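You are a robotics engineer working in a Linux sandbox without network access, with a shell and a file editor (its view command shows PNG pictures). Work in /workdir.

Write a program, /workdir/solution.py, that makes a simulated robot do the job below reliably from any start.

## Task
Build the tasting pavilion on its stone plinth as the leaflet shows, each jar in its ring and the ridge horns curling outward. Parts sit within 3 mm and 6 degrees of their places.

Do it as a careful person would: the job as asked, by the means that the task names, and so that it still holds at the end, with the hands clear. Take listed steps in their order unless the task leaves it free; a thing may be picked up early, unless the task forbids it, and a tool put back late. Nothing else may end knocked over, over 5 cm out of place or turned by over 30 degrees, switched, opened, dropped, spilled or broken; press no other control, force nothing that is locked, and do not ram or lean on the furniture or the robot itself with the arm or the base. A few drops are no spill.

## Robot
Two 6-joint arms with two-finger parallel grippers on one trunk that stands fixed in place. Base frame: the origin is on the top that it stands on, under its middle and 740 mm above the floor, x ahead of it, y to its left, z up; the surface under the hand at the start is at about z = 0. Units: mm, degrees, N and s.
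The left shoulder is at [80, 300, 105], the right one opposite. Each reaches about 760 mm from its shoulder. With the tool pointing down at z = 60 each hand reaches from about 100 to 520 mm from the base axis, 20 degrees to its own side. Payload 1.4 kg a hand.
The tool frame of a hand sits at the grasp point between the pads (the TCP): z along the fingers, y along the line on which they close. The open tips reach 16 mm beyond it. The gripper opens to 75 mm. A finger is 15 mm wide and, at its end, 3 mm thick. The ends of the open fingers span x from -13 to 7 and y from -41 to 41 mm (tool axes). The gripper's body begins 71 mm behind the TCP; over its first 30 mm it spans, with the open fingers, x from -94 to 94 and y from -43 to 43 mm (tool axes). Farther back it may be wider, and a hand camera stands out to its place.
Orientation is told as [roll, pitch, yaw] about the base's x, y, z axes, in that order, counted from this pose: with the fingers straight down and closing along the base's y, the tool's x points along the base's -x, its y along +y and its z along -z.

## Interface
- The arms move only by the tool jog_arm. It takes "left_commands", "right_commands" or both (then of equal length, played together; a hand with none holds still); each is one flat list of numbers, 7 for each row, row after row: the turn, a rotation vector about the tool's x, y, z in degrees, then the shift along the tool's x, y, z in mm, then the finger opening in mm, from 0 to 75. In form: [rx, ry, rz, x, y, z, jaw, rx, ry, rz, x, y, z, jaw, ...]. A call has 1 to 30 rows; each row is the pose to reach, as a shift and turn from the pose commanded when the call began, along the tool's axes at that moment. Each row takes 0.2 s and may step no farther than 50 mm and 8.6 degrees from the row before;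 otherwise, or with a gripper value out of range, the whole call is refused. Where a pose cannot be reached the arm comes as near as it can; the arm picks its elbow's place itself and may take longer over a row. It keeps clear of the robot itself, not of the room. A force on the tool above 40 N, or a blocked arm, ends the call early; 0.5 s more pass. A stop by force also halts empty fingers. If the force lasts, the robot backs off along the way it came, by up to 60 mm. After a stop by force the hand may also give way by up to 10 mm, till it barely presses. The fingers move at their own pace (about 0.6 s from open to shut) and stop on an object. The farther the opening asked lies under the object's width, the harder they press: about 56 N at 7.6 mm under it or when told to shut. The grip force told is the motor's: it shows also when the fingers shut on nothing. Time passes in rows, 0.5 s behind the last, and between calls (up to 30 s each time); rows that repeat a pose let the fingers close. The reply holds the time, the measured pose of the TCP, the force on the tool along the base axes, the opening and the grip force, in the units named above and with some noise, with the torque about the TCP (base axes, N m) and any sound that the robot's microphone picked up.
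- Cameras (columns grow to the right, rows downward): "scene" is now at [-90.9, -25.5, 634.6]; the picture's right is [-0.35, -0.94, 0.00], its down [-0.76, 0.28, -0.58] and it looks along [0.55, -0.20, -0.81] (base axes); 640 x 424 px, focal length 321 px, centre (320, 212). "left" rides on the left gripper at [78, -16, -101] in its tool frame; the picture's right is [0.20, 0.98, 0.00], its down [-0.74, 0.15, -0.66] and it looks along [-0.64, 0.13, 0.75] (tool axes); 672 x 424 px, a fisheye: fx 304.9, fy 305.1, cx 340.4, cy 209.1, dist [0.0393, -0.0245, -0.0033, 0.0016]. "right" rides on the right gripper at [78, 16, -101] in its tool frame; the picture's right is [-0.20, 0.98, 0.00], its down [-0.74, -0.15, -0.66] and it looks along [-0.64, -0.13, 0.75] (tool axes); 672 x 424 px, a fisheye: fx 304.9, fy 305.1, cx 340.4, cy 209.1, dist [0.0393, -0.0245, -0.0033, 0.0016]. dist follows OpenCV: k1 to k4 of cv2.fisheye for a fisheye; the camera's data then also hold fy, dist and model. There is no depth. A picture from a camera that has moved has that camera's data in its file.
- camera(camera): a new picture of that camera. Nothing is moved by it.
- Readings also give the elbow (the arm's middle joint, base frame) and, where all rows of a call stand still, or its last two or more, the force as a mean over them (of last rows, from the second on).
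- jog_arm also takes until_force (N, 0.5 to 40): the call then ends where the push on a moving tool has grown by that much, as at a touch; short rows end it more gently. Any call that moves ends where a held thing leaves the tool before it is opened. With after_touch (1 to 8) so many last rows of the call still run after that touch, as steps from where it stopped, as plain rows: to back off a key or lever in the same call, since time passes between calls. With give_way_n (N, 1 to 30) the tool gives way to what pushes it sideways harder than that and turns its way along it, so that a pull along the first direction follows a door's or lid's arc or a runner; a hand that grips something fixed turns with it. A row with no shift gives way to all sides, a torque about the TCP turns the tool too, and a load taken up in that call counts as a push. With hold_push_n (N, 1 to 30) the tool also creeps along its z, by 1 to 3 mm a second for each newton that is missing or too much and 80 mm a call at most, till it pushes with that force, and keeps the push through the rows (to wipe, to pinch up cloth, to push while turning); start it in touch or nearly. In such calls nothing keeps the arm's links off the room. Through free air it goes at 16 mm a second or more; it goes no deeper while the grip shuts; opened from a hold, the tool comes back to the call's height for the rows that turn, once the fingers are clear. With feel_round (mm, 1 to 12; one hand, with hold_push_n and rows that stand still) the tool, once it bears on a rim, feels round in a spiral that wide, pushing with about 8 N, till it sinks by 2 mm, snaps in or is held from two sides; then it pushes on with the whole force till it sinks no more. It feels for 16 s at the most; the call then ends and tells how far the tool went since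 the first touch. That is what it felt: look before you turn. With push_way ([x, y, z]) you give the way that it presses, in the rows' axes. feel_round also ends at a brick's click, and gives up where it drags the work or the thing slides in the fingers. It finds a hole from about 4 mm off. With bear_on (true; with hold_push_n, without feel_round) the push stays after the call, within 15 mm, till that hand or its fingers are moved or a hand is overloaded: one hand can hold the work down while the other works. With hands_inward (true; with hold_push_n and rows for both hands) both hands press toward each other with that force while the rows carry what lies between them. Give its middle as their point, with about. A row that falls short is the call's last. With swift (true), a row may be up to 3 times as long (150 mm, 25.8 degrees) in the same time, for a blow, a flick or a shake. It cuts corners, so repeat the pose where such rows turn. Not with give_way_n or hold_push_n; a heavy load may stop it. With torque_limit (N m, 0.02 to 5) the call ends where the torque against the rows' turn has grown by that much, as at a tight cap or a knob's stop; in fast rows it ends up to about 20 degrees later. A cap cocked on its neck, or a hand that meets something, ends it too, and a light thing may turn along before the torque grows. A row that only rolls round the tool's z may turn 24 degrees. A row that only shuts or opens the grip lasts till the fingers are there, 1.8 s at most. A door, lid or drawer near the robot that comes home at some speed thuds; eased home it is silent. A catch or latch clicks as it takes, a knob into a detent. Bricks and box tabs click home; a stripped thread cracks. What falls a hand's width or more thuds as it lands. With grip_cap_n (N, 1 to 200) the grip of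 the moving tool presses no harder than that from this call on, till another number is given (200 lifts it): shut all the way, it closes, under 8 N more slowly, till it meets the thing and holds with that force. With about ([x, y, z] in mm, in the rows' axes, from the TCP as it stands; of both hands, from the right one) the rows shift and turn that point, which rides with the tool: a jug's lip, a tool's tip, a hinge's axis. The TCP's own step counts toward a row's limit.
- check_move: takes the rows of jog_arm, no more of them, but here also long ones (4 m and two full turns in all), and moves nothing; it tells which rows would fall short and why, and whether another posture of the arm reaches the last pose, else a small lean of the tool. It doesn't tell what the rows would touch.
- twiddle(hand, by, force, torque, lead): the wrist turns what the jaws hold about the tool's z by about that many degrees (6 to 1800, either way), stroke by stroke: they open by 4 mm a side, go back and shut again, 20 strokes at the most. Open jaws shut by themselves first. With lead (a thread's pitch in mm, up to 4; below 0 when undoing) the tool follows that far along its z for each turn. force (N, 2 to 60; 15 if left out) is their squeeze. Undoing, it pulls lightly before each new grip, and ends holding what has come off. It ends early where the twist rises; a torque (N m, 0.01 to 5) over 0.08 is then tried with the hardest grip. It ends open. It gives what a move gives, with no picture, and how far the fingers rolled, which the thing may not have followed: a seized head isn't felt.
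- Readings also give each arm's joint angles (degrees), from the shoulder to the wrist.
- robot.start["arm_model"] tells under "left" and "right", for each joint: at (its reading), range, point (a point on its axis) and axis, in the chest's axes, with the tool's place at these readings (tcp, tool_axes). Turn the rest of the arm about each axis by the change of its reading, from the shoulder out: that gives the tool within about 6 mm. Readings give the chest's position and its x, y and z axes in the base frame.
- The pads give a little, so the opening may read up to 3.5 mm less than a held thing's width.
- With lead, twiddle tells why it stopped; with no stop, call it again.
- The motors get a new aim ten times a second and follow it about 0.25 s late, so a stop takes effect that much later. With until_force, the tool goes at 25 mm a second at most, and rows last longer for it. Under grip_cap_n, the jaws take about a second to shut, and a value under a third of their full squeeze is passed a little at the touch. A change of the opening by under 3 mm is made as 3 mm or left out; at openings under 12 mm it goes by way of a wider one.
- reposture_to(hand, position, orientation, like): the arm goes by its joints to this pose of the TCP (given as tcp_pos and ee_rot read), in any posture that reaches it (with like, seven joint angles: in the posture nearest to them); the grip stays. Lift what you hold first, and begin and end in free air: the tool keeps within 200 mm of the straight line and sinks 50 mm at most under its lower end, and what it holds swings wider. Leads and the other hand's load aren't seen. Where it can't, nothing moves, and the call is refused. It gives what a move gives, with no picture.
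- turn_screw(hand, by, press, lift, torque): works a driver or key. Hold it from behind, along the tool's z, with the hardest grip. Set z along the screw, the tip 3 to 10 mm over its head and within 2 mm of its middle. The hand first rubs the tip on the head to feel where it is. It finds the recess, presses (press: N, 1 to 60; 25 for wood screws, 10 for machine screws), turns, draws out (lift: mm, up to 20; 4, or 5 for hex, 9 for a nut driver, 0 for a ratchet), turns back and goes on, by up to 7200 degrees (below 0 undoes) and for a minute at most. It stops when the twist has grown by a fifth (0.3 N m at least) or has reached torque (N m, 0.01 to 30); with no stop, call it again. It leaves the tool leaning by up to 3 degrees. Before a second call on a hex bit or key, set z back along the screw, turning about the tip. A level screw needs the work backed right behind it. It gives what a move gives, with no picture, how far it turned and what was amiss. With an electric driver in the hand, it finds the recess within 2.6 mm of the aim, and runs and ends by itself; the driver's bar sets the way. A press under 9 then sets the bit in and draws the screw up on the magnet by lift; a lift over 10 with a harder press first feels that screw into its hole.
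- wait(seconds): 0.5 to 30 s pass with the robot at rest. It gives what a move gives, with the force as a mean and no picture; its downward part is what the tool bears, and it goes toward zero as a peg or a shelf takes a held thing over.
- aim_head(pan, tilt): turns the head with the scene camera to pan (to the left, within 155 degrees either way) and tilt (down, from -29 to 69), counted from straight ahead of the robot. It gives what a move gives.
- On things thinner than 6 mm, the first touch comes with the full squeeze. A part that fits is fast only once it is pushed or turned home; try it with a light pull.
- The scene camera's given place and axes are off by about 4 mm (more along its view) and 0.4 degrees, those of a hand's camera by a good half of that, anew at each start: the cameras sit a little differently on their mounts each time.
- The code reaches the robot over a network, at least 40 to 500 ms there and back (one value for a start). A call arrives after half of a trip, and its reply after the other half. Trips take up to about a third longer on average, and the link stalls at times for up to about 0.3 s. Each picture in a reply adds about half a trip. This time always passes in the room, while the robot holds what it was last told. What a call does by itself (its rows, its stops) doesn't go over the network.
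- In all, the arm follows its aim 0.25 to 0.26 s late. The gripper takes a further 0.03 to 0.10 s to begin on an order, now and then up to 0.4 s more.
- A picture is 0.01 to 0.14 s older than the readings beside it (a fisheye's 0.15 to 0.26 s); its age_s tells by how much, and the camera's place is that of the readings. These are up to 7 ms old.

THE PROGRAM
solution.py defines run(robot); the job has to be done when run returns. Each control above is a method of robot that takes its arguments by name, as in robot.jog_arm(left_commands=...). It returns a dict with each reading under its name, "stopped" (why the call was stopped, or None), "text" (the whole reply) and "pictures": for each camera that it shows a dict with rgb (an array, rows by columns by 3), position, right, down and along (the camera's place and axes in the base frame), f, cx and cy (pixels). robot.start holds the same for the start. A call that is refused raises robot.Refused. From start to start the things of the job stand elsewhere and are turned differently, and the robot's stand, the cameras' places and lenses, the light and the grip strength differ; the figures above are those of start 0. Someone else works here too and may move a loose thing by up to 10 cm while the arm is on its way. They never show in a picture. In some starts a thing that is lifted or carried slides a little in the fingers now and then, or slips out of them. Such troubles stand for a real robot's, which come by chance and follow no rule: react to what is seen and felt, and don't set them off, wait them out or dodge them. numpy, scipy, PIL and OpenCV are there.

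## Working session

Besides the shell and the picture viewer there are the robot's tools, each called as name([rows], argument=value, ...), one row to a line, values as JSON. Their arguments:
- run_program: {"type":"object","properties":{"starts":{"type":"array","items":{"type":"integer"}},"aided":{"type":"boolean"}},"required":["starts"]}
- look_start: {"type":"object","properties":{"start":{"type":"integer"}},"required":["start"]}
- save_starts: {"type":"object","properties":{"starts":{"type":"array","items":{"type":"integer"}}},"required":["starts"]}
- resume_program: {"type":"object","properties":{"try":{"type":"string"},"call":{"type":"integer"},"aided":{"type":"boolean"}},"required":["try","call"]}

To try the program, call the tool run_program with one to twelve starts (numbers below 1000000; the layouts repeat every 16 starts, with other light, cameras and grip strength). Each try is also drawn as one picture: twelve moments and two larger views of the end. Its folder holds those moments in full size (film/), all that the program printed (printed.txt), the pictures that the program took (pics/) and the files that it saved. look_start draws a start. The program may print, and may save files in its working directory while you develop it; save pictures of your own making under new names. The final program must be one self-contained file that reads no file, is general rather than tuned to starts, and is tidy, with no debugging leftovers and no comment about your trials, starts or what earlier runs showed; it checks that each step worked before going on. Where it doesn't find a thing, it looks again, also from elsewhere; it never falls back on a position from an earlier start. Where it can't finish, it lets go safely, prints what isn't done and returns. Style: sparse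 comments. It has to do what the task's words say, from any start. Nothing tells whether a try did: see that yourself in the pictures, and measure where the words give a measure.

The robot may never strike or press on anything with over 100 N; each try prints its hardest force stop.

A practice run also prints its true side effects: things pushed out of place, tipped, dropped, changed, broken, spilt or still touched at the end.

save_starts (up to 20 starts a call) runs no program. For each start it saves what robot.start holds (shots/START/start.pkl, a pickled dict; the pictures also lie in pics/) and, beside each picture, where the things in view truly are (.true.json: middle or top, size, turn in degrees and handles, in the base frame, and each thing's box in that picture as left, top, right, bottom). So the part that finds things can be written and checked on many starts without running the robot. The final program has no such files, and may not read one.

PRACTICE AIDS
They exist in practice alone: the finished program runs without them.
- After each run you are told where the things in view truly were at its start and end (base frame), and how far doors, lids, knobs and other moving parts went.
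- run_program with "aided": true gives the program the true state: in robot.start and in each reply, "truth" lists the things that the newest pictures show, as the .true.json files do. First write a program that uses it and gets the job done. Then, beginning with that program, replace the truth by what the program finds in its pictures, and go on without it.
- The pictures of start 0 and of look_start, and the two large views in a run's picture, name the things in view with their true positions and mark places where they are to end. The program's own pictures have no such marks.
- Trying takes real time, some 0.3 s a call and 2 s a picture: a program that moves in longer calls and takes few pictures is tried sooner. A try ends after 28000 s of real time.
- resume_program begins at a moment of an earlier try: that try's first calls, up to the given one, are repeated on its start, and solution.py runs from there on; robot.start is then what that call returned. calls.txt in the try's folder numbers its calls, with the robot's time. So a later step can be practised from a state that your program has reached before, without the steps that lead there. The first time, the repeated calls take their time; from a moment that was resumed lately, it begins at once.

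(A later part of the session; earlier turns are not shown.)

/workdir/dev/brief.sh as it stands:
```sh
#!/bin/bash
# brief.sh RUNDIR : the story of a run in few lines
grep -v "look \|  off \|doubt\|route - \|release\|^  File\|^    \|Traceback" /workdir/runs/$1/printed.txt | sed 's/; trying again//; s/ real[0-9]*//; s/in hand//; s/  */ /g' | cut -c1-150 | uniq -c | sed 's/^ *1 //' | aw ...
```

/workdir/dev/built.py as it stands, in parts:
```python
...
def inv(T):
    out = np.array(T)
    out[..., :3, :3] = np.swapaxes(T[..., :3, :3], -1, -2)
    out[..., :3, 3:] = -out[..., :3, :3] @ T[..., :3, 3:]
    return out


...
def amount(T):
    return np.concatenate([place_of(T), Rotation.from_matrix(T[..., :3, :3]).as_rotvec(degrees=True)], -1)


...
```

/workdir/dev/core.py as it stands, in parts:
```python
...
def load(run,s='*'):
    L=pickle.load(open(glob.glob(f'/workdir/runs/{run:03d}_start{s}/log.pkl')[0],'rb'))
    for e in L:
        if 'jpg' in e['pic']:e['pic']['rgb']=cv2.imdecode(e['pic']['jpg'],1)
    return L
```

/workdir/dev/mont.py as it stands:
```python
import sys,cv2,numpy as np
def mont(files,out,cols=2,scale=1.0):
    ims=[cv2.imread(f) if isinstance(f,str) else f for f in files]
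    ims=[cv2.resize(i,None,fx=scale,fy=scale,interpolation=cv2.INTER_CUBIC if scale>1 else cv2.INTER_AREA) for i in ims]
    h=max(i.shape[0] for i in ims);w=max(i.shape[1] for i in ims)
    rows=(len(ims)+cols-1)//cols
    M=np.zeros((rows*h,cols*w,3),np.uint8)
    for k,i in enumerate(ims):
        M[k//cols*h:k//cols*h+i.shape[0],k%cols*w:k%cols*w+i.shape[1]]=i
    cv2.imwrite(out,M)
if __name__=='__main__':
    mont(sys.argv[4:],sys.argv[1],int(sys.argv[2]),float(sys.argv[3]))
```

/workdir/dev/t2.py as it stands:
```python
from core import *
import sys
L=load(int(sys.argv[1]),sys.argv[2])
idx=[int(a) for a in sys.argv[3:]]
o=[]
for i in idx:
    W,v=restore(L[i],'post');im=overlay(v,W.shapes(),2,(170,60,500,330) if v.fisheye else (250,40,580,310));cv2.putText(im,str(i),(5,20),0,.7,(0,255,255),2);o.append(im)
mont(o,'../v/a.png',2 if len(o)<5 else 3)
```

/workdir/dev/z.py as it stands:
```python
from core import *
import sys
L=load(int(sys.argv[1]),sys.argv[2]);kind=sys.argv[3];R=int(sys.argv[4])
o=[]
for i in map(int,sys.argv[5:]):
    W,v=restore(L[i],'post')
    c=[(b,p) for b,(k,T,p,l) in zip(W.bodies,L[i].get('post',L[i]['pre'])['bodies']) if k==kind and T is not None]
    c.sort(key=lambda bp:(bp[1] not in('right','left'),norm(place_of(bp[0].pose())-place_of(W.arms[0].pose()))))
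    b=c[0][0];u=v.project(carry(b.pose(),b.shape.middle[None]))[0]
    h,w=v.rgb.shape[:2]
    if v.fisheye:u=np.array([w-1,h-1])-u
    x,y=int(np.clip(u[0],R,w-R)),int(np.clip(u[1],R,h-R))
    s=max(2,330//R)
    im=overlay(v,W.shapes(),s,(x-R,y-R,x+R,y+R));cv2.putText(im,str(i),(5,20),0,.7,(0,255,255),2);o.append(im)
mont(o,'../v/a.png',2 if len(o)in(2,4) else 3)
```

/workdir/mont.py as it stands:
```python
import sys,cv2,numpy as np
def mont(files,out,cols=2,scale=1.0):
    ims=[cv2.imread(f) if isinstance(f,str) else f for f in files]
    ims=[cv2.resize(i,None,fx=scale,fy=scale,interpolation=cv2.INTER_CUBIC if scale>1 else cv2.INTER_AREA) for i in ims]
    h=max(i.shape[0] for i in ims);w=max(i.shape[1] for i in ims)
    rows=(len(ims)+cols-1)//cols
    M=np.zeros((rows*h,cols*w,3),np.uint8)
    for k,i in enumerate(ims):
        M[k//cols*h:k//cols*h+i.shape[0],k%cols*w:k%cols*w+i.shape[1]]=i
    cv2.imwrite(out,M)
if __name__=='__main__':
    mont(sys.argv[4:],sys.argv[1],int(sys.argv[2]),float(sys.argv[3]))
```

run_program(starts=[1,2,3,4,5,6,8,9,11,12,14,15])

```text
start 1: the program ran to its end; ended at 1313 s after 626 calls; force stops 0; side effects: none; picture: runs/015_start1/film.png
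truly, at the start (base frame, mm): teak post middle [183.0, 133.0, 79.0], turned -67.0 degrees; teak post middle [207.0, 78.0, 79.0], turned -67.0 degrees; teak post middle [230.0, 22.0, 79.0], turned -67.0 degrees; teak post middle [253.0, -33.0, 79.0], turned -67.0 degrees; jam tasting jar middle [456.0, -680.0, 32.0], turned -173.0 degrees; choco tasting jar middle [662.0, -479.0, 32.0], turned -90.0 degrees; long beam middle [383.0, -9.0, 6.0], turned 75.0 degrees; long beam middle [511.0, -271.0, 6.0], turned -68.0 degrees; short beam middle [510.0, 73.0, 6.0], turned -68.0 degrees; short beam middle [416.0, 211.0, 6.0], turned -118.0 degrees; wide roof middle [193.0, -551.0, 31.0], turned -78.0 degrees; steep roof middle [444.0, -501.0, 37.0], turned -116.0 degrees; ridge horn middle [192.0, -16.0, 27.0], turned -67.0 degrees; ridge horn middle [213.0, -66.0, 27.0], turned -67.0 degrees; tasting sign middle [146.0, 85.0, 35.0], turned -67.0 degrees; stone plinth middle [307.0, -250.0, 21.0], turned -90.0 degrees
truly, at the end (base frame, mm): teak post middle [275.0, -215.0, 89.0], turned -165.0 degrees; teak post middle [310.0, -350.0, 89.0], turned -165.0 degrees; teak post middle [368.0, -191.0, 89.0], turned -75.0 degrees; teak post middle [403.0, -327.0, 89.0], turned -74.0 degrees; jam tasting jar middle [333.0, -245.0, 52.0], turned -109.0 degrees; choco tasting jar middle [345.0, -297.0, 52.0], turned -58.0 degrees; long beam middle [386.0, -258.0, 141.0], turned -75.0 degrees; long beam middle [292.0, -283.0, 141.0], turned -76.0 degrees; short beam middle [298.0, -119.0, 6.0], turned 15.0 degrees; short beam middle [357.0, -339.0, 153.0], turned -166.0 degrees; wide roof middle [193.0, -551.0, 31.0], turned -78.0 degrees; steep roof middle [444.0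, -501.0, 37.0], turned -116.0 degrees; ridge horn middle [191.0, -17.0, 27.0], turned -67.0 degrees; ridge horn middle [212.0, -67.0, 27.0], turned -67.0 degrees; tasting sign middle [146.0, 84.0, 35.0], turned -67.0 degrees; stone plinth middle [327.0, -274.0, 21.0], turned -76.0 degrees
r(174,0.75,0.97,0.7)
    look 215 n593 left shor(131,0.71,0.97,1.3)
  took short beam 16.6 in hand [-0.15  0.01  0.57 -0.71 -0.03  0.13]
  route - l*:1@[ 300. -120.] r24:1@[ 300. -120.] r24:2@[ 326. -203.]
    look 216 n595 left shor(131,0.75,0.97,2.1)
    look 217 n597 left shor(131,0.74,0.97,0.8)
      off h16.0: side 1.62 up 17.01
      off h5.0: side 1.52 up 3.55
      off h0.0: side 0.64 up 0.80
      off h0.0: side 0.63 up 0.43
      off h0.0: side 1.23 up 0.63
  release [1.23 0.63] [1.5, -4.4, 1.8]
    look 218 n605 left shor(168,0.77,0.96,0.7)
  put short beam [-0.2  -0.94  0.   -0.   -0.    0.13]
    look 219 n606 scene 
no way to bring the short beam; trying again
    look 220 n607 scene 
no way to bring the short beam; trying again
    look 221 n608 scene 
no way to bring the short beam; trying again
    look 222 n609 scene 
no way to bring the short beam; trying again
    look 223 n610 scene 
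no way to bring the short beam; trying again
    look 224 n611 scene 
no way to bring the short beam; trying again
    look 225 n612 scene 
no way to bring the short beam; trying again
    look 226 n613 scene 
no way to bring the short beam; trying again
    look 227 n614 scene 
no way to bring the short beam; trying again
    look 228 n615 scene 
no way to bring the short beam; trying again
    look 229 n616 scene 
no way to bring the short beam; trying again
    look 230 n617 scene 
no way to bring the short beam; trying again
    look 231 n618 scene 
no way to bring the short beam; trying again
    look 232 n619 scene 
no way to bring the short beam; trying again
    look 233 n620 scene 
no way to bring the short beam; trying again
    look 234 n621 scene 
no way to bring the short beam; trying again
    look 235 n622 scene 
no way to bring the short beam; trying again
    look 236 n623 scene 
no way to bring the short beam; trying again
    look 237 n624 scene 
no way to bring the short beam; trying again
    look 238 n625 scene 
no way to bring the short beam; trying again
    look 239 n626 scene 
no way to bring the short beam; trying again
Traceback (most recent call last):
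  File "solution.py", line 1948, in run
    B.build()
    ~~~~~~~^^
  File "solution.py", line 1862, in build
    self.fill(kind, goal)
    ~~~~~~~~~^^^^^^^^^^^^
  File "solution.py", line 1906, in g
    r = f(s, *a, **k)
  File "solution.py", line 1847, in fill
    raise Lost(f'the {kind} would not go into its place')
<run_path>.Lost: the short beam would not go into its place

start 2: the program ran to its end; ended at 1338 s after 661 calls; force stops 0; side effects: none; picture: runs/015_start2/film.png
truly, at the start (base frame, mm): teak post middle [271.0, 175.0, 79.0], turned -89.0 degrees; teak post middle [272.0, 115.0, 79.0], turned -89.0 degrees; teak post middle [273.0, 55.0, 79.0], turned -89.0 degrees; teak post middle [274.0, -5.0, 79.0], turned -89.0 degrees; jam tasting jar middle [570.0, -485.0, 32.0], turned -7.0 degrees; choco tasting jar middle [471.0, -301.0, 32.0], turned -52.0 degrees; long beam middle [346.0, 78.0, 6.0], turned -73.0 degrees; long beam middle [416.0, 82.0, 6.0], turned -89.0 degrees; short beam middle [161.0, -87.0, 6.0], turned -82.0 degrees; short beam middle [358.0, 282.0, 6.0], turned 142.0 degrees; wide roof middle [389.0, -554.0, 31.0], turned 178.0 degrees; steep roof middle [620.0, -349.0, 37.0], turned -52.0 degrees; ridge horn middle [223.0, 34.0, 27.0], turned -89.0 degrees; ridge horn middle [224.0, -21.0, 27.0], turned -89.0 degrees; tasting sign middle [219.0, 144.0, 35.0], turned -89.0 degrees; stone plinth middle [307.0, -200.0, 21.0], turned -90.0 degrees
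truly, at the end (base frame, mm): teak post middle [272.0, -270.0, 89.0], turned -179.0 degrees; teak post middle [272.0, -130.0, 89.0], turned -179.0 degrees; teak post middle [368.0, -130.0, 89.0], turned -179.0 degrees; teak post middle [368.0, -270.0, 89.0], turned -179.0 degrees; jam tasting jar middle [320.0, -172.0, 52.0], turned 37.0 degrees; choco tasting jar middle [320.0, -227.0, 52.0], turned -33.0 degrees; long beam middle [368.0, -199.0, 141.0], turned -90.0 degrees; long beam middle [272.0, -200.0, 141.0], turned -90.0 degrees; short beam middle [320.0, -270.0, 153.0], turned -180.0 degrees; short beam middle [135.0, 3.0, 6.0], turned 104.0 degrees; wide roof middle [389.0, -554.0, 31.0], turned 178.0 degrees; steep roof middle [620.0, -349.0, 37.0], turned -52.0 degrees; ridge horn middle [223.0, 33.0, 27.0], turned -89.0 degrees; ridge horn middle [223.0, -21.0, 27.0], turned -89.0 degrees; tasting sign middle [218.0, 144.0, 35.0], turned -89.0 degrees; parts holder middle [247.0, 84.0, 15.0], turned -89.0 degrees
,0.98,0.7)
    look 229 n612 left shor(130,0.68,0.99,1.0)
      off h16.0: side 2.69 up 19.05
      off h16.0: side 1.42 up 15.41
      off h5.0: side 0.45 up 5.07
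      off h0.0: side 0.98 up 0.26
      off h0.0: side 0.98 up 0.26
      off h0.0: side 0.98 up 0.26
  release [0.98 0.26] [0.3, 0.3, 1.1]
    look 230 n619 left shor(176,0.75,1.00,1.5)
  put short beam [-0.19 -1.05  0.01  0.   -0.   -0.11]
    look 231 n620 scene 
  route l17:0@[140.  -1.] l17:0@[380.   0.] r24:2@[380.   0.] r24:3@[ 326. -131.]
    look 232 n621 left shor(177,0.74,1.00,0.7)
    look 233 n623 left shor(177,0.75,0.99,2.0)
    look 234 n625 left shor(186,0.72,1.00,2.8)
    look 235 n629 left shor(133,0.66,0.99,0.7)
  took short beam 16.8 in hand [ 0.42 -0.03  0.36 -0.04  0.3   0.4 ]
  route - l*:0@[380.   0.] r17:1@[380.   0.] r17:2@[ 326. -131.]
    look 236 n631 left shor(132,0.69,0.98,0.9)
    look 237 n633 left shor(133,0.68,0.99,0.9)
      off h16.0: side 1.99 up 16.86
      off h5.0: side 1.29 up 6.60
      off h0.0: side 1.01 up 0.31
      off h0.0: side 1.01 up 0.31
      off h0.0: side 1.01 up 0.31
  release [1.01 0.31] [2.1, -1.1, 3.3]
    look 238 n639 left shor(180,0.73,0.98,1.3)
  put short beam [ 1.27 -0.07  0.01 -0.   -0.    0.36]
    look 239 n640 scene 
  route l17:0@[381.   1.] l17:0@[140.  40.] r18:1@[140.  40.] r18:1@[ 326. -132.]
    look 240 n641 left shor(180,0.73,0.98,0.8)
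    look 241 n643 left shor(177,0.73,0.98,1.6)
    look 242 n645 left shor(185,0.71,0.97,2.8)
    look 243 n651 left shor(131,0.65,0.97,1.7)
  took short beam 17.1 in hand [-1.03  0.04 -0.6  -0.16 -0.03  0.04]
  route - l*:-0@[140.   0.] r17:0@[140.   0.] r17:2@[ 326. -132.]
    look 244 n653 left shor(131,0.68,0.98,1.5)
    look 245 n655 left shor(131,0.69,0.99,0.8)
      off h16.0: side 0.96 up 15.84
      off h5.0: side 1.04 up 4.38
      off h0.0: side 0.69 up -0.03
      off h0.0: side 0.69 up -0.03
      off h0.0: side 0.69 up -0.03
  release [ 0.69 -0.03] [1.1, 0.7, 0.4]
    look 246 n661 left shor(178,0.74,0.99,1.3)
  put short beam [-0.69  0.07  0.    0.   -0.   -0.32]
Traceback (most recent call last):
  File "solution.py", line 1948, in run
    B.build()
    ~~~~~~~^^
  File "solution.py", line 1862, in build
    self.fill(kind, goal)
    ~~~~~~~~~^^^^^^^^^^^^
  File "solution.py", line 1906, in g
    r = f(s, *a, **k)
  File "solution.py", line 1847, in fill
    raise Lost(f'the {kind} would not go into its place')
<run_path>.Lost: the short beam would not go into its place

start 3: the program ran to its end; ended at 18 s after 8 calls; force stops 0; side effects: none; picture: runs/015_start3/film.png
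truly, at the start (base frame, mm): teak post middle [178.0, 86.0, 79.0], turned -72.0 degrees; teak post middle [197.0, 29.0, 79.0], turned -72.0 degrees; teak post middle [215.0, -28.0, 79.0], turned -72.0 degrees; teak post middle [233.0, -85.0, 79.0], turned -72.0 degrees; jam tasting jar middle [413.0, -427.0, 32.0], turned 136.0 degrees; choco tasting jar middle [539.0, -323.0, 32.0], turned -171.0 degrees; long beam middle [172.0, 191.0, 6.0], turned -154.0 degrees; long beam middle [339.0, 35.0, 6.0], turned -92.0 degrees; short beam middle [380.0, -54.0, 6.0], turned 88.0 degrees; short beam middle [455.0, -297.0, 6.0], turned -78.0 degrees; wide roof middle [225.0, -656.0, 31.0], turned 137.0 degrees; steep roof middle [463.0, -597.0, 37.0], turned 52.0 degrees; ridge horn middle [174.0, -63.0, 27.0], turned -72.0 degrees; ridge horn middle [190.0, -115.0, 27.0], turned -72.0 degrees; tasting sign middle [137.0, 41.0, 35.0], turned -72.0 degrees; stone plinth middle [257.0, -300.0, 21.0], turned -90.0 degrees
truly, at the end (base frame, mm): teak post middle [178.0, 86.0, 79.0], turned -72.0 degrees; teak post middle [197.0, 29.0, 79.0], turned -72.0 degrees; teak post middle [215.0, -28.0, 79.0], turned -72.0 degrees; teak post middle [233.0, -85.0, 79.0], turned -72.0 degrees; jam tasting jar middle [413.0, -427.0, 32.0], turned 136.0 degrees; choco tasting jar middle [539.0, -323.0, 32.0], turned -171.0 degrees; long beam middle [172.0, 191.0, 6.0], turned -154.0 degrees; long beam middle [339.0, 35.0, 6.0], turned -92.0 degrees; short beam middle [380.0, -54.0, 6.0], turned 88.0 degrees; short beam middle [455.0, -297.0, 6.0], turned -78.0 degrees; wide roof middle [225.0, -656.0, 31.0], turned 137.0 degrees; steep roof middle [463.0, -597.0, 37.0], turned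 52.0 degrees; ridge horn middle [174.0, -63.0, 27.0], turned -72.0 degrees; ridge horn middle [190.0, -115.0, 27.0], turned -72.0 degrees; tasting sign middle [137.0, 41.0, 35.0], turned -72.0 degrees
Traceback (most recent call last):
  File "solution.py", line 1947, in run
    B.prepare()
    ~~~~~~~~~^^
  File "solution.py", line 1856, in prepare
    self.calibrate(right, [world.plinth] * 4 + [world.rack, world.all('wide roof')[0], world.plinth])
    ~~~~~~~~~~~~~~^^^^^^^^^^^^^^^^^^^^^^^^^^^^^^^^^^^^^^^^^^^^^^^^^^^^^^^^^^^^^^^^^^^^^^^^^^^^^^^^^^^
  File "solution.py", line 1563, in calibrate
    ok = self.plan.clearance(arm, q, 75., within=margin + 1) > margin
         ~~~~~~~~~~~~~~~~~~~^^^^^^^^^^^^^^^^^^^^^^^^^^^^^^^^
  File "solution.py", line 1190, in clearance
    out = np.minimum(out, (apart.min(1).reshape(len(q), -1) - radii).min(1) - 6)
                           ~~~~~~~~~~~~~~~~~~~~^^^^^^^^^^^^
ValueError: cannot reshape array of size 0 into shape (0,newaxis)

start 4: the program ran to its end; ended at 1887 s after 810 calls; force stops 0; side effects: none; picture: runs/015_start4/film.png
truly, at the start (base frame, mm): teak post middle [265.0, 108.0, 79.0], turned -92.0 degrees; teak post middle [263.0, 48.0, 79.0], turned -92.0 degrees; teak post middle [261.0, -12.0, 79.0], turned -92.0 degrees; teak post middle [260.0, -72.0, 79.0], turned -92.0 degrees; jam tasting jar middle [539.0, -675.0, 32.0], turned -168.0 degrees; choco tasting jar middle [547.0, -493.0, 32.0], turned 117.0 degrees; long beam middle [391.0, 15.0, 6.0], turned 72.0 degrees; long beam middle [221.0, 251.0, 6.0], turned -163.0 degrees; short beam middle [455.0, 35.0, 6.0], turned -89.0 degrees; short beam middle [511.0, 88.0, 6.0], turned -90.0 degrees; wide roof middle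 [324.0, -594.0, 31.0], turned -61.0 degrees; steep roof middle [501.0, -251.0, 37.0], turned -159.0 degrees; ridge horn middle [211.0, -31.0, 27.0], turned -92.0 degrees; ridge horn middle [209.0, -86.0, 27.0], turned -92.0 degrees; tasting sign middle [211.0, 80.0, 35.0], turned -92.0 degrees; stone plinth middle [307.0, -250.0, 21.0], turned -90.0 degrees
truly, at the end (base frame, mm): teak post middle [272.0, -180.0, 89.0], turned 180.0 degrees; teak post middle [272.0, -320.0, 89.0], turned -180.0 degrees; teak post middle [368.0, -180.0, 89.0], turned -180.0 degrees; teak post middle [368.0, -320.0, 89.0], turned 180.0 degrees; jam tasting jar middle [319.0, -222.0, 52.0], turned -124.0 degrees; choco tasting jar middle [320.0, -276.0, 52.0], turned 132.0 degrees; long beam middle [368.0, -250.0, 141.0], turned 90.0 degrees; long beam middle [272.0, -250.0, 141.0], turned 90.0 degrees; short beam middle [142.0, 3.0, 6.0], turned -105.0 degrees; short beam middle [511.0, 88.0, 6.0], turned -90.0 degrees; wide roof middle [324.0, -594.0, 31.0], turned -61.0 degrees; steep roof middle [501.0, -251.0, 37.0], turned -159.0 degrees; ridge horn middle [211.0, -31.0, 27.0], turned -92.0 degrees; ridge horn middle [209.0, -86.0, 27.0], turned -92.0 degrees; tasting sign middle [211.0, 79.0, 35.0], turned -92.0 degrees; parts holder middle [237.0, 19.0, 15.0], turned -92.0 degrees
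k 283 n756 left shor(131,0.64,0.94,2.5)
    look 284 n758 left shor(132,0.67,0.91,1.2)
      off h16.0: side 0.50 up 17.03
      off h5.0: side 1.51 up 6.06
      off h0.0: side 0.31 up -0.30
      off h0.0: side 0.31 up -0.30
      off h0.0: side 0.31 up -0.30
  release [ 0.31 -0.3 ] [1.0, -0.7, -0.2]
    look 285 n764 left shor(180,0.74,0.93,1.1)
  put short beam [-0.57  0.4  -0.   -0.   -0.   -0.07]
    look 286 n765 scene 
  route l17:0@[139.   1.] l17:1@[340.   0.] r18:1@[340.   0.] r18:1@[ 318. -321.]
    look 287 n766 left shor(181,0.75,0.95,0.5)
    look 288 n768 left shor(176,0.75,0.98,3.2)
    look 289 n770 left shor(185,0.72,0.95,2.9)
    look 290 n776 left shor(132,0.67,0.93,1.2)
  took short beam 16.8 in hand [-0.83  0.04  0.38 -0.22 -0.45  0.09]
  route - l*:1@[380.  40.] r18:1@[380.  40.] r18:1@[ 318. -321.]
    look 291 n779 left shor(132,0.69,0.97,0.6)
    look 292 n781 left shor(131,0.67,0.95,0.3)
      off h16.0: side 1.76 up 16.90
      off h5.0: side 1.39 up 5.97
      off h0.0: side 1.09 up -0.70
      off h0.0: side 1.09 up -0.70
      off h0.0: side 1.09 up -0.70
  release [ 1.09 -0.7 ] [0.9, -1.9, 1.9]
    look 293 n787 left shor(181,0.75,0.98,1.2)
  put short beam [-0.38 -1.05  0.   -0.   -0.   -0.02]
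    look 294 n788 scene 
  route l17:1@[381.  40.] l17:0@[140.   0.] r18:0@[140.   0.] r18:1@[ 318. -321.]
    look 295 n789 left shor(181,0.76,0.99,0.7)
    look 296 n791 left shor(179,0.75,0.98,1.2)
    look 297 n793 left shor(184,0.70,0.99,0.8)
    look 298 n800 left shor(132,0.69,0.96,3.5)
  took short beam 16.8 in hand [ 0.92  0.22  0.75 -2.08  0.07  0.36]
  route - l*:0@[140.   0.] r18:0@[140.   0.] r18:1@[ 318. -321.]
    look 299 n802 left shor(131,0.66,0.94,2.4)
    look 300 n804 left shor(131,0.70,0.96,0.9)
      off h16.0: side 1.17 up 16.61
      off h5.0: side 1.62 up 6.78
      off h0.0: side 0.87 up 0.12
      off h0.0: side 0.87 up 0.12
      off h0.0: side 0.87 up 0.12
  release [0.87 0.12] [0.7, -1.4, 0.8]
    look 301 n810 left shor(180,0.75,0.94,1.2)
  put short beam [-1.3   0.71 -0.   -0.   -0.   -0.24]
Traceback (most recent call last):
  File "solution.py", line 1948, in run
    B.build()
    ~~~~~~~^^
  File "solution.py", line 1862, in build
    self.fill(kind, goal)
    ~~~~~~~~~^^^^^^^^^^^^
  File "solution.py", line 1906, in g
    r = f(s, *a, **k)
  File "solution.py", line 1847, in fill
    raise Lost(f'the {kind} would not go into its place')
<run_path>.Lost: the short beam would not go into its place

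start 5: the simulator could not run this start; take another

start 6: the simulator could not run this start; take another

start 8: the simulator could not run this start; take another

start 9: the simulator could not run this start; take another

start 11: the program ran to its end; ended at 18 s after 8 calls; force stops 0; side effects: none; picture: runs/015_start11/film.png
truly, at the start (base frame, mm): teak post middle [255.0, 172.0, 79.0], turned -91.0 degrees; teak post middle [253.0, 112.0, 79.0], turned -91.0 degrees; teak post middle [252.0, 52.0, 79.0], turned -91.0 degrees; teak post middle [250.0, -8.0, 79.0], turned -91.0 degrees; jam tasting jar middle [318.0, -431.0, 32.0], turned -128.0 degrees; choco tasting jar middle [468.0, -570.0, 32.0], turned 58.0 degrees; long beam middle [304.0, 39.0, 6.0], turned -91.0 degrees; long beam middle [103.0, -100.0, 6.0], turned 106.0 degrees; short beam middle [350.0, 154.0, 6.0], turned -87.0 degrees; short beam middle [498.0, -264.0, 6.0], turned -158.0 degrees; wide roof middle [144.0, -545.0, 31.0], turned -12.0 degrees; steep roof middle [445.0, -381.0, 37.0], turned -118.0 degrees; ridge horn middle [201.0, 33.0, 27.0], turned -91.0 degrees; ridge horn middle [200.0, -22.0, 27.0], turned -91.0 degrees; tasting sign middle [201.0, 143.0, 35.0], turned -91.0 degrees; leaflet middle [485.0, 132.0, 133.0], turned -92.0 degrees
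truly, at the end (base frame, mm): teak post middle [255.0, 172.0, 79.0], turned -91.0 degrees; teak post middle [253.0, 112.0, 79.0], turned -91.0 degrees; teak post middle [252.0, 52.0, 79.0], turned -91.0 degrees; teak post middle [250.0, -8.0, 79.0], turned -91.0 degrees; jam tasting jar middle [318.0, -431.0, 32.0], turned -128.0 degrees; choco tasting jar middle [468.0, -570.0, 32.0], turned 58.0 degrees; long beam middle [304.0, 39.0, 6.0], turned -91.0 degrees; long beam middle [103.0, -100.0, 6.0], turned 106.0 degrees; short beam middle [350.0, 154.0, 6.0], turned -87.0 degrees; short beam middle [498.0, -264.0, 6.0], turned -158.0 degrees; wide roof middle [144.0, -545.0, 31.0], turned -12.0 degrees; steep roof middle [445.0, -381.0, 37.0], turned -118.0 degrees; ridge horn middle [201.0, 33.0, 27.0], turned -91.0 degrees; ridge horn middle [200.0, -22.0, 27.0], turned -91.0 degrees; tasting sign middle [201.0, 143.0, 35.0], turned -91.0 degrees
Traceback (most recent call last):
  File "solution.py", line 1947, in run
    B.prepare()
    ~~~~~~~~~^^
  File "solution.py", line 1856, in prepare
    self.calibrate(right, [world.plinth] * 4 + [world.rack, world.all('wide roof')[0], world.plinth])
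    ~~~~~~~~~~~~~~^^^^^^^^^^^^^^^^^^^^^^^^^^^^^^^^^^^^^^^^^^^^^^^^^^^^^^^^^^^^^^^^^^^^^^^^^^^^^^^^^^^
  File "solution.py", line 1563, in calibrate
    ok = self.plan.clearance(arm, q, 75., within=margin + 1) > margin
         ~~~~~~~~~~~~~~~~~~~^^^^^^^^^^^^^^^^^^^^^^^^^^^^^^^^
  File "solution.py", line 1190, in clearance
    out = np.minimum(out, (apart.min(1).reshape(len(q), -1) - radii).min(1) - 6)
                           ~~~~~~~~~~~~~~~~~~~~^^^^^^^^^^^^
ValueError: cannot reshape array of size 0 into shape (0,newaxis)

start 12: the simulator could not run this start; take another

start 14: the simulator could not run this start; take another

start 15: the program ran to its end; ended at 1171 s after 554 calls; force stops 0; side effects: none; picture: runs/015_start15/film.png
truly, at the start (base frame, mm): teak post middle [356.0, 232.0, 79.0], turned -98.0 degrees; teak post middle [347.0, 172.0, 79.0], turned -98.0 degrees; teak post middle [339.0, 113.0, 79.0], turned -98.0 degrees; teak post middle [330.0, 54.0, 79.0], turned -98.0 degrees; jam tasting jar middle [498.0, -353.0, 32.0], turned 26.0 degrees; choco tasting jar middle [486.0, -547.0, 32.0], turned 5.0 degrees; long beam middle [110.0, 59.0, 6.0], turned 92.0 degrees; long beam middle [507.0, 255.0, 6.0], turned 81.0 degrees; short beam middle [431.0, 19.0, 6.0], turned -71.0 degrees; short beam middle [520.0, -52.0, 6.0], turned -110.0 degrees; wide roof middle [244.0, -476.0, 31.0], turned -164.0 degrees; steep roof middle [517.0, -209.0, 37.0], turned -179.0 degrees; ridge horn middle [286.0, 100.0, 27.0], turned -98.0 degrees; ridge horn middle [278.0, 46.0, 27.0], turned -98.0 degrees; tasting sign middle [299.0, 210.0, 35.0], turned -98.0 degrees; stone plinth middle [307.0, -200.0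, 21.0], turned -90.0 degrees
truly, at the end (base frame, mm): teak post middle [356.0, 231.0, 79.0], turned -99.0 degrees; teak post middle [347.0, 172.0, 79.0], turned -99.0 degrees; teak post middle [338.0, 113.0, 79.0], turned -99.0 degrees; teak post middle [329.0, 54.0, 79.0], turned -96.0 degrees; jam tasting jar middle [316.0, -176.0, 52.0], turned 56.0 degrees; choco tasting jar middle [314.0, -231.0, 52.0], turned 45.0 degrees; long beam middle [110.0, 59.0, 6.0], turned 92.0 degrees; long beam middle [507.0, 255.0, 6.0], turned 81.0 degrees; short beam middle [431.0, 19.0, 6.0], turned -71.0 degrees; short beam middle [520.0, -52.0, 6.0], turned -110.0 degrees; wide roof middle [244.0, -476.0, 31.0], turned -164.0 degrees; steep roof middle [517.0, -209.0, 37.0], turned -179.0 degrees; ridge horn middle [286.0, 100.0, 27.0], turned -99.0 degrees; ridge horn middle [277.0, 46.0, 27.0], turned -99.0 degrees; tasting sign middle [299.0, 209.0, 35.0], turned -99.0 degrees; parts holder middle [318.0, 146.0, 15.0], turned -99.0 degrees
 21.25
      off h0.0: side 1.12 up 21.25
the post did not go in; trying again
  route - r*:4@[ 374. -269.]
    look 175 n506 right plin!(188,0.24,0.66,4.0) post(135,0.70,0.90,0.7)
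    look 176 n508 right plin!(201,0.21,0.87,2.3) post(135,0.71,0.89,0.5)
    look 177 n510 scene plin(321,0.63,0.84,1.4) post(20,0.72,0.77,0.4)
    look 178 n511 right plin!(196,0.18,0.70,2.4) post(134,0.70,0.88,0.3)
    look 179 n514 left plin(586,0.52,0.93,3.6) post(81,0.68,0.94,2.8)
      off h26.0: side 0.73 up 27.16
      off h26.0: side 0.35 up 24.48
      off h15.0: side 1.85 up 21.54
      off h0.0: side 1.85 up 21.54
the post did not go in; trying again
  route - r*:6@[ 374. -269.]
    look 180 n520 right plin!(188,0.22,0.69,2.7) post(136,0.69,0.88,0.6)
    look 181 n522 right plin!(201,0.23,0.78,2.2) post(135,0.71,0.88,0.4)
    look 182 n524 scene plin(321,0.63,0.85,1.4) post(20,0.75,0.75,0.2)
    look 183 n525 right plin!(206,0.18,0.64,2.0) post(134,0.70,0.88,0.3)
    look 184 n528 left plin(589,0.49,0.96,3.1) post(82,0.70,0.94,2.8)
      off h26.0: side 1.30 up 28.07
      off h26.0: side 0.89 up 23.86
      off h26.0: side 0.41 up 26.92
      off h15.0: side 1.76 up 21.40
      off h0.0: side 1.76 up 21.40
the post did not go in; trying again
  route - r*:8@[333.  54.]
    look 185 n536 right rack(355,0.68,1.00,0.9) post(135,0.68,0.92,0.7)
    look 186 n538 right rack(350,0.68,1.00,1.3) post(138,0.67,0.92,1.6)
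    look 187 n540 scene rack(267,0.75,0.97,0.4) post(18,0.71,0.87,0.7)
    look 188 n541 right rack(370,0.68,0.94,2.6) post(138,0.66,0.94,1.2)
    look 189 n544 left rack(529,0.72,1.00,0.9) post(84,0.64,0.98,2.7)
      off h24.0: side 0.84 up 21.16
      off h24.0: side 0.23 up 21.69
      off h13.0: side 1.01 up 15.83
      off h0.0: side 0.87 up 1.82
      off h0.0: side 0.83 up 0.12
    look 190 n551 right rack(403,0.70,0.99,0.3) post(114,0.62,0.96,0.6)
      off h0.0: side 0.95 up 0.09
      off h0.0: side 0.95 up 0.09
  release [0.95 0.09] [0.0, -0.1, 0.9]
    look 191 n554 right post(145,0.67,0.97,1.8)
  put post [ 0.07 -0.05  0.01 -0.17 -0.2   0.24]
Traceback (most recent call last):
  File "solution.py", line 1948, in run
    B.build()
    ~~~~~~~^^
  File "solution.py", line 1862, in build
    self.fill(kind, goal)
    ~~~~~~~~~^^^^^^^^^^^^
  File "solution.py", line 1906, in g
    r = f(s, *a, **k)
  File "solution.py", line 1847, in fill
    raise Lost(f'the {kind} would not go into its place')
<run_path>.Lost: the post would not go into its place
```

```bash
cd /workdir; dev/brief.sh 015_start1 | cut -c1-900 | head -12; echo; grep -n "plin[(!]" runs/015_start1/printed.txt | sed 's/.*look \([0-9]*\) n\([0-9]*\) \(.\).*\(plin[^)]*)\).*/\1\3:\4/' | awk 'NR>8 && NR<40' | tr '\n' ' '; echo; echo; sed -n '1,/== post/p' runs/015_start15/printed.txt | tail -52 | cut -c1-110 | sed 's/  */ /g' | tr '\n' '|'
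```

```text
== red jar n39 t114 | route r3:1@[ 461. -680.] r3:1@[ 323. -223.] | took red jar 42.8 [-0.2 -0.22 -0.75 -0.16 0.51 0.09] | put |
== green jar n74 t185 | route r4:2@[ 665. -478.] r4:2@[ 324. -277.] | took green jar 42.8 [ 1.17 -0.27 0.3 -0.01 0.72 0. ] | put |
== post n109 t260 | route r8:0@[256. -33.] r8:-0@[ 372. -320.] | took post 15.1 [ 0.01 0.04 -1.54 0.81 -1.07 1.51] |the post did not go home |the post slid in the fingers |      2 the post did not go home | put | find plinth [ 331.57 -274.65 -0. -0. -0. 14.69] | route r8:0@[255. -34.] r8:0@[ 408. -327.] | took post 15.1 [-1.24 -0.08 -2.34 1.54 -0.58 1.43] | put |
== post n243 t556 | route r8:1@[233. 21.] r8:0@[ 372. -192.] | took post 15.1 [-0.16 0.04 -1.05 1.68 -0.55 1.79] |      2 the post did not go in |      2 the post slid in the fingers | put | route r8:0@[255. -35.] r8:0@[ 372. -191.] | took post 15.1 [ 0.42 -0.07 -0.4 1.37 -1.18 1.54] | put |
== post n353 t787 | route r8:1@[209. 76.] r8:0@[ 314. -351.] | took post 15.1 [-0.35 -0.07 0.61 -0.13 -0.7 -0.22] | put |
== post n388 t855 | route r8:1@[186. 131.] r8:0@[ 279. -216.] | took post 15.1 [-0.28 -0.07 -1.17 1.26 -0.99 2.06] | put |
== long beam n420 t917 | route r24:0@[386. -10.] r24:5l6@[ 390. -259.] | took long beam 16.9 [ 1.46 -0.15 0.71 2.42 -0.54 -0.54] | put |
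== long beam n450 t972 | route r24:1@[ 515. -271.] r24:5l6@[ 297. -283.] | took long beam 16.9 [ 0.13 -0.17 -1.1 0.85 -0.74 -0.31] | put |
== short beam n483 t1035 | route r13:3@[418. 211.] r13:3@[ 361. -339.] | took short beam 16.6 [-0.02 0.01 0.53 0.09 -0.81 -0.32] | put |
== short beam n515 t1095 | route l18:1@[513. 73.] l18:1@[140. -80.] r17:0@[140. -80.] r17:1@[ 326. -203.] | took short beam 16.9 [ 0.32 -0.14 -0.13 -0.82 -0.23 0.39] | put | route l17:0@[140. -40.] l17:0@[300. 0.] r17:1@[300. 0.] r17:1@[ 326. -203.] | took short beam 16.9 [-0.32 0.02 -0.83 -1.06 -0.72 0.17] | put | route l17:0@[300. -0.] l17:0@[140. -80.] r17:0@[140. -80.] r17:1@[ 325. -203.] | took short beam 16.9 [-1.19 0.04 -0.58 -0.66 -0.48 0.04] | put |no way to bring the short beam | route l18:1@[ 139. -120.] l18:2@[ 300. -120.] r32:4@[ 300. -120.] r32:2@[ 326. -203.] | took short beam 16.6 [-0.15 0.01 0.57 -0.71 -0.03 0.13] | put |     21 no way to bring the short beam |<run_path>.Lost: the short beam would not go into its place | |

22r:plin(281,0.66,0.97,1.1) 23r:plin(757,0.67,0.97,1.1) 24s:plin(253,0.79,0.89,0.7) 25r:plin(781,0.68,0.97,2.0) 26l:plin(621,0.70,0.95,1.4) 27r:plin(795,0.66,0.94,0.4) 35r:plin(182,0.73,0.99,0.6) 36r:plin(577,0.65,0.92,0.5) 37s:plin(250,0.78,0.88,0.5) 38r:plin(625,0.64,0.95,4.5) 39l:plin(620,0.72,0.98,0.7) 40r:plin(614,0.66,0.98,0.2) 48r:plin(15,0.79,1.00,0.8) 49r:plin(178,0.75,0.79,1.6) 50s:plin(319,0.79,0.88,0.3) 51r:plin(159,0.74,0.94,1.2) 52r:plin(154,0.71,0.98,1.1) 53r:plin!(0,0.00,0.00,0.0) 54r:plin!(0,0.00,0.00,0.0) 55r:plin!(238,0.15,0.25,0.4) 56s:plin!(319,0.33,0.58,0.2) 57r:plin!(238,0.14,0.24,0.8) 58l:plin!(563,0.19,0.46,1.0) 59r:plin!(204,0.11,0.41,2.7) 60r:plin!(255,0.11,0.25,1.0) 61r:plin!(226,0.16,0.39,0.6) 62s:plin!(318,0.33,0.58,0.2) 63r:plin!(231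,0.14,0.35,0.7) 64l:plin!(560,0.21,0.44,1.3) 65r:plin!(187,0.11,0.33,1.3) 66r:plin!(302,0.19,0.77,1.1) 

 route - r*:0@[ 326. -172.]| look 23 n57 right plin(406,0.76,0.97,1.3) red (68,0.69,0.76,0.8)| look 24 n59 right plin(732,0.73,0.96,1.8) red (68,0.68,0.74,0.7)| look 25 n61 scene plin(311,0.78,0.85,0.2) red !(3,0.00,0.00,0.0)| look 26 n62 right plin(749,0.72,0.93,4.5) red (68,0.65,0.76,0.6)| doubt 0.54| off h11.0: side 1.61 up 12.02| off h11.0: side 0.55 up 9.60| off h11.0: side 1.15 up 12.73| off h11.0: side 0.67 up 9.72| off h11.0: side 0.38 up 11.02| off h0.0: side 0.60 up 2.27| off h0.0: side 0.68 up -0.30| off h0.0: side 0.68 up -0.30| look 27 n69 right plin(793,0.72,0.93,0.4) red (67,0.67,0.79,0.6)| off h0.0: side 0.55 up -0.24| off h0.0: side 0.55 up -0.24| release [ 0.55 -0.24] [-1.1, -0.4, 1.5]| look 28 n72 right red (72,0.74,0.98,1.3)| put red jar [-0.29 -0.22 -0.05 0.35 -0.33 -0.77]| look 29 n73 scene |== green jar n73 t164 real805| look 30 n74 scene | route r2:0@[ 494. -544.] r2:0@[ 326. -226.]| look 31 n76 right gree(58,0.75,0.99,2.0)| look 32 n78 right gree(72,0.74,0.99,2.6)| look 33 n80 right gree(73,0.73,0.89,1.7)| look 34 n84 right gree(65,0.68,0.62,1.2)| took green jar 42.6 in hand [-0.52 -0.15 0.12 0.04 0.64 -0.05]| route - r*:-0@[ 326. -225.]| look 35 n86 right plin(339,0.76,0.92,1.5) gree(65,0.66,0.62,0.9)| look 36 n88 right plin(661,0.72,0.95,0.5) gree(65,0.68,0.66,0.7)| look 37 n90 scene plin(303,0.78,0.83,0.2) gree!(7,0.62,0.98,0.1)| look 38 n91 right plin(671,0.71,0.97,2.7) gree(65,0.66,0.66,0.9)| doubt 0.55| look 39 n94 left plin(669,0.65,0.98,1.4) gree(18,0.69,0.91,2.0)| off h11.0: side 1.71 up 12.65| off h11.0: side 0.78 up 11.68| off h11.0: side 0.92 up 10.84| off h11.0: side 1.44 up 11.82| off h11.0: side 1.53 up 8.69| off h0.0: side 0.75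 up 0.07| off h0.0: side 0.48 up -0.15| off h0.0: side 0.48 up -0.15| look 40 n104 right plin(685,0.71,0.98,0.2) gree(66,0.67,0.67,0.7)| off h0.0: side 0.24 up 0.11| off h0.0: side 0.24 up 0.11| release [0.24 0.11] [-0.8, -0.6, 2.6]| look 41 n107 right gree(72,0.71,0.97,0.9)| put green jar [ 0.11 -0.11 0.02 -0.32 -0.31 0.45]| look 42 n108 scene |== post n108 t237 real891|
```

```bash
cd /workdir && sed -n '/== post/,$p' runs/015_start1/printed.txt | sed -n 9,28p | cut -c1-110 | sed 's/  */ /g' | tr '\n' '|'; echo; echo; sed -n '/== post/,$p' runs/015_start15/printed.txt | sed -n 3,30p | cut -c1-110 | sed 's/  */ /g' | tr '\n' '|'; cd dev; python t2.py 15 1 51 52 53 54 && python -c "
import cv2;cv2.imwrite('../v/a.png',cv2.resize(cv2.imread('../v/a.png'),None,fx=.8,fy=.8,interpolation=cv2.INTER_AREA))"
```

```text
 route - r*:-0@[ 372. -320.]| look 48 n124 right plin(15,0.79,1.00,0.8) post(132,0.64,0.89,1.1)| look 49 n126 right plin(178,0.75,0.79,1.6) post(132,0.61,0.85,1.6)| look 50 n128 scene plin(319,0.79,0.88,0.3) post(19,0.75,0.83,0.5)| look 51 n129 right plin(159,0.74,0.94,1.2) post(132,0.63,0.90,1.4)| doubt 0.33| off h26.0: side 2.01 up 25.44| off h26.0: side 0.25 up 24.37| off h15.0: side 1.32 up 16.15| off h0.0: side 0.92 up 6.17| off h0.0: side 0.90 up 4.78| look 52 n135 right plin(154,0.71,0.98,1.1) post(108,0.55,0.82,1.0)| off h0.0: side 0.75 up 3.11| off h0.0: side 0.75 up 3.11|the post did not go home; trying again| route - r*:2@[ 372. -320.]| look 53 n138 right plin!(0,0.00,0.00,0.0) post(126,0.63,0.88,3.7)|the post slid in the fingers; trying again| route - r*:4@[ 372. -320.]| look 54 n140 right plin!(0,0.00,0.00,0.0) post(128,0.62,0.88,1.1)|

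 route r8:0@[333. 55.] r8:0@[ 374. -268.]| look 44 n112 right rack(352,0.71,0.96,2.8) post(109,0.71,0.94,1.2)| look 45 n114 right rack(383,0.71,0.99,1.2) post(142,0.71,0.95,1.9)| look 46 n116 right rack(424,0.70,0.98,2.0) post(153,0.70,0.94,1.1)| look 47 n120 right post(138,0.65,0.94,2.4)| took post 15.0 in hand [0.39 0.1 1.16 0.34 0.18 0.35]| route - r*:0@[ 374. -268.]| look 48 n122 right plin!(0,0.00,0.00,0.0) post(141,0.68,0.93,2.1)| look 49 n124 right plin(151,0.78,0.97,1.9) post(139,0.66,0.89,1.9)| look 50 n126 scene plin(335,0.78,0.86,0.1) post(20,0.72,0.74,0.8)| look 51 n127 right plin(155,0.77,0.99,1.0) post(138,0.65,0.87,1.2)| doubt 0.36| off h26.0: side 1.12 up 25.31| off h26.0: side 0.88 up 25.75| off h26.0: side 1.94 up 24.30| off h26.0: side 0.66 up 25.33| off h26.0: side 1.02 up 26.46| off h15.0: side 0.64 up 20.65| off h0.0: side 0.64 up 20.65|the post did not go in; trying again| route - r*:2@[ 374. -268.]| look 52 n135 right plin(150,0.77,1.00,1.4) post(145,0.71,0.86,2.4)|the post slid in the fingers; trying again| route - r*:4@[ 374. -268.]| look 53 n136 right plin(141,0.77,1.00,0.6) post(145,0.69,0.86,0.8)| look 54 n138 right plin(123,0.78,0.99,0.5) post(145,0.70,0.87,1.9)| look 55 n140 scene plin(335,0.78,0.87,0.1) post(19,0.71,0.69,1.9)| look 56 n141 right plin(116,0.77,0.90,1.3) post(145,0.67,0.87,0.6)|
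```

View /workdir/v/a.png

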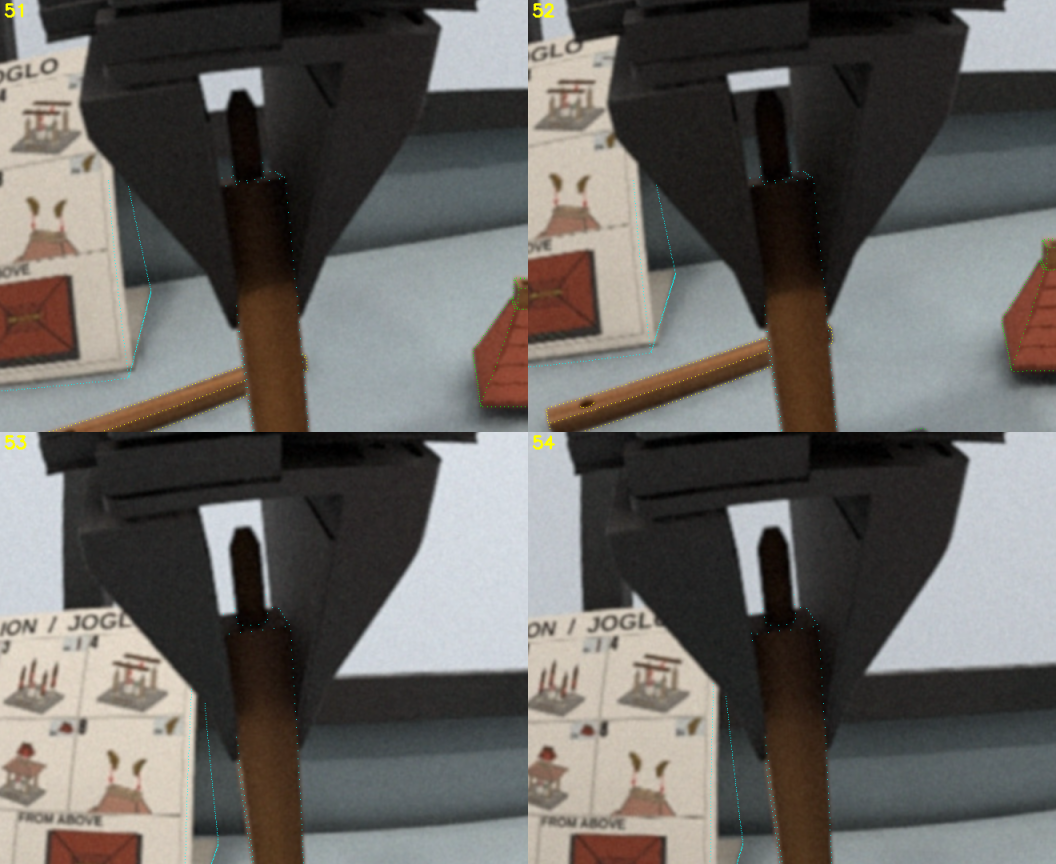

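```bash
cd /workdir && sed -n '132,142p' runs/015_start1/calls.txt | cut -c1-200; cd dev; cat > p6.py <<'E'
from core import *
L=load(int(sys.argv[1]),sys.argv[2])
for i in range(int(sys.argv[3]),int(sys.argv[4])):
    e=L[i];s=e.get('post',e['pre']);P=s['bodies'][0][1]
    h=[(k,T) for k,T,p,l in s['bodies'] if p in('right','left')]
    print(i,e['n'],e['cam'][0],s['q'][0].round(),[amount(inv(P)@T).round(1) for k,T in h],amount(P)[[0,1,5]].round(1))
E
python p6.py 15 1 49 57;python p6.py 15 15 49 66; python z.py 15 15 post 150 51 52 56 
```

```text
132 305.3 s jog_arm
133 307.2 s jog_arm
134 308.9 s jog_arm
135 309.3 s camera
136 312.2 s jog_arm
137 317.3 s jog_arm
138 317.6 s camera
139 319.3 s jog_arm
140 319.6 s camera
141 321.8 s jog_arm
142 322.2 s camera
49 126 r [ -4. -15. 116.  44.  88.  -3.] [array([ 59.2, -67.7,  55.1,  -0.2,  -0.1,  -0.6])] [ 311.1 -250.3    0.2]
50 128 s [ -5. -14. 118.  41.  87.  -4.] [array([ 62.7, -70.8,  45.3,   0. ,  -0.1,  -0. ])] [ 311.2 -250.2    0.2]
51 129 r [ -5. -14. 118.  41.  87.  -4.] [array([ 62.4, -70.4,  45.4,   0.1,  -0.2,  -0.4])] [ 311.1 -250.2    0.2]
52 135 r [ -5. -15. 124.  36.  86.  -4.] [array([ 61.1, -70. ,  23.1,   0.3,  -0.5,  -0.7])] [ 311.1 -250.3    0.2]
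53 138 r [ -2. -19. 109.  45.  86. -11.] [array([107.6, -59.9, 126. ,  -4.1, -21.1,   9.8])] [ 311.1 -250.3    0.2]
54 140 r [ -2. -18. 108.  45.  86. -10.] [array([110.3, -59.9, 125.7,  -3.4, -20.9,   9. ])] [ 311.1 -250.3    0.2]
55 142 r [ -5.  -6. 106.  55.  87.  -3.] [array([ 63.8, -68.7,  56.1,   0.2,  -1.2,   0.4])] [ 311.1 -250.2    0.2]
56 144 s [ -5.  -5. 107.  54.  88.  -3.] [array([ 62.5, -70.1,  46.7,   0.2,  -0.1,  -0.3])] [ 311.2 -250.3    0.2]
49 124 r [  7. -14. 116.  44.  93.   3.] [array([ 61.7, -69.8,  56.1,   0.3,  -0.2, -90.8])] [ 313.  -198.5    0.3]
50 126 s [  7. -14. 118.  42.  93.   2.] [array([ 61.5, -70. ,  45.4,  -0.3,   0.1, -90.1])] [ 313.  -198.5    0.3]
51 127 r [  7. -14. 118.  42.  93.   2.] [array([ 61.6, -69.9,  45.3,  -0.1,  -0.2, -90.3])] [ 313.  -198.5    0.3]
52 135 r [  7. -14. 117.  42.  93.   2.] [array([ 54.7, -69.3,  45.8,  -3.2,   3.6, -90. ])] [ 313.  -198.5    0.3]
53 136 r [  7. -14. 117.  42.  93.   2.] [array([ 54.7, -69.2,  45.8,  -3.3,   3.8, -90.1])] [ 312.9 -198.5    0.3]
54 138 r [  7. -18. 120.  40.  94.   2.] [array([ 60. , -69.9,  55.4,   0. ,  -0.1, -90.3])] [ 312.9 -198.5    0.3]
55 140 s [  7. -18. 122.  38.  94.   2.] [array([ 61.4, -69.6,  47.3,  -0.2,   0. , -90.1])] [ 312.9 -198.5    0.3]
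56 141 r [  7. -18. 122.  38.  94.   1.] [array([ 61.4, -70.2,  47.3,  -0.3,   0.1, -90.3])] [ 312.9 -198.5    0.3]
57 144 l [  7. -18. 122.  38.  93.   1.] [array([ 62. , -69.8,  47. ,  -0.5,   0.3, -90.4])] [ 312.9 -198.4    0.3]
58 151 r [  7. -19. 122.  38.  93.   1.] [array([ 66.1, -70.7,  50.2,   3.6,  -3.8, -89.9])] [ 312.9 -198.4    0.3]
59 153 r [ 42.  14.  80.  56.  73. -29.] [array([ 46.1, 207.7,  83.3,  -0.2,  -0.9, -18.9])] [ 312.9 -198.4    0.3]
60 155 r [ 48.  19.  82.  51.  70. -33.] [array([ 22.3, 252.4,  46.7,  -0.2,  -0.1,  -8.8])] [ 312.9 -198.5    0.3]
61 157 s [ 48.  19.  84.  48.  70. -33.] [array([ 22.9, 254.8,  36.5,   0.3,  -0.4,  -8.2])] [ 312.9 -198.5    0.3]
62 158 r [ 48.  19.  84.  48.  70. -33.] [array([ 22.5, 254. ,  35.1,   0.1,  -0.4,  -8.2])] [ 312.9 -198.5    0.3]
63 161 l [ 48.  19.  84.  48.  70. -33.] [array([ 22.7, 254. ,  35.3,  -0.4,  -0.2,  -8. ])] [ 312.9 -198.5    0.3]
64 171 r [ 48.  19.  90.  41.  70. -33.] [array([ 22.7, 253.5,  10.2,   0.2,  -0.4,  -8.3])] [ 312.9 -198.5    0.3]
65 174 r [ 45.  14.  87.  51.  68. -35.] [] [ 312.9 -198.5    0.3]
```

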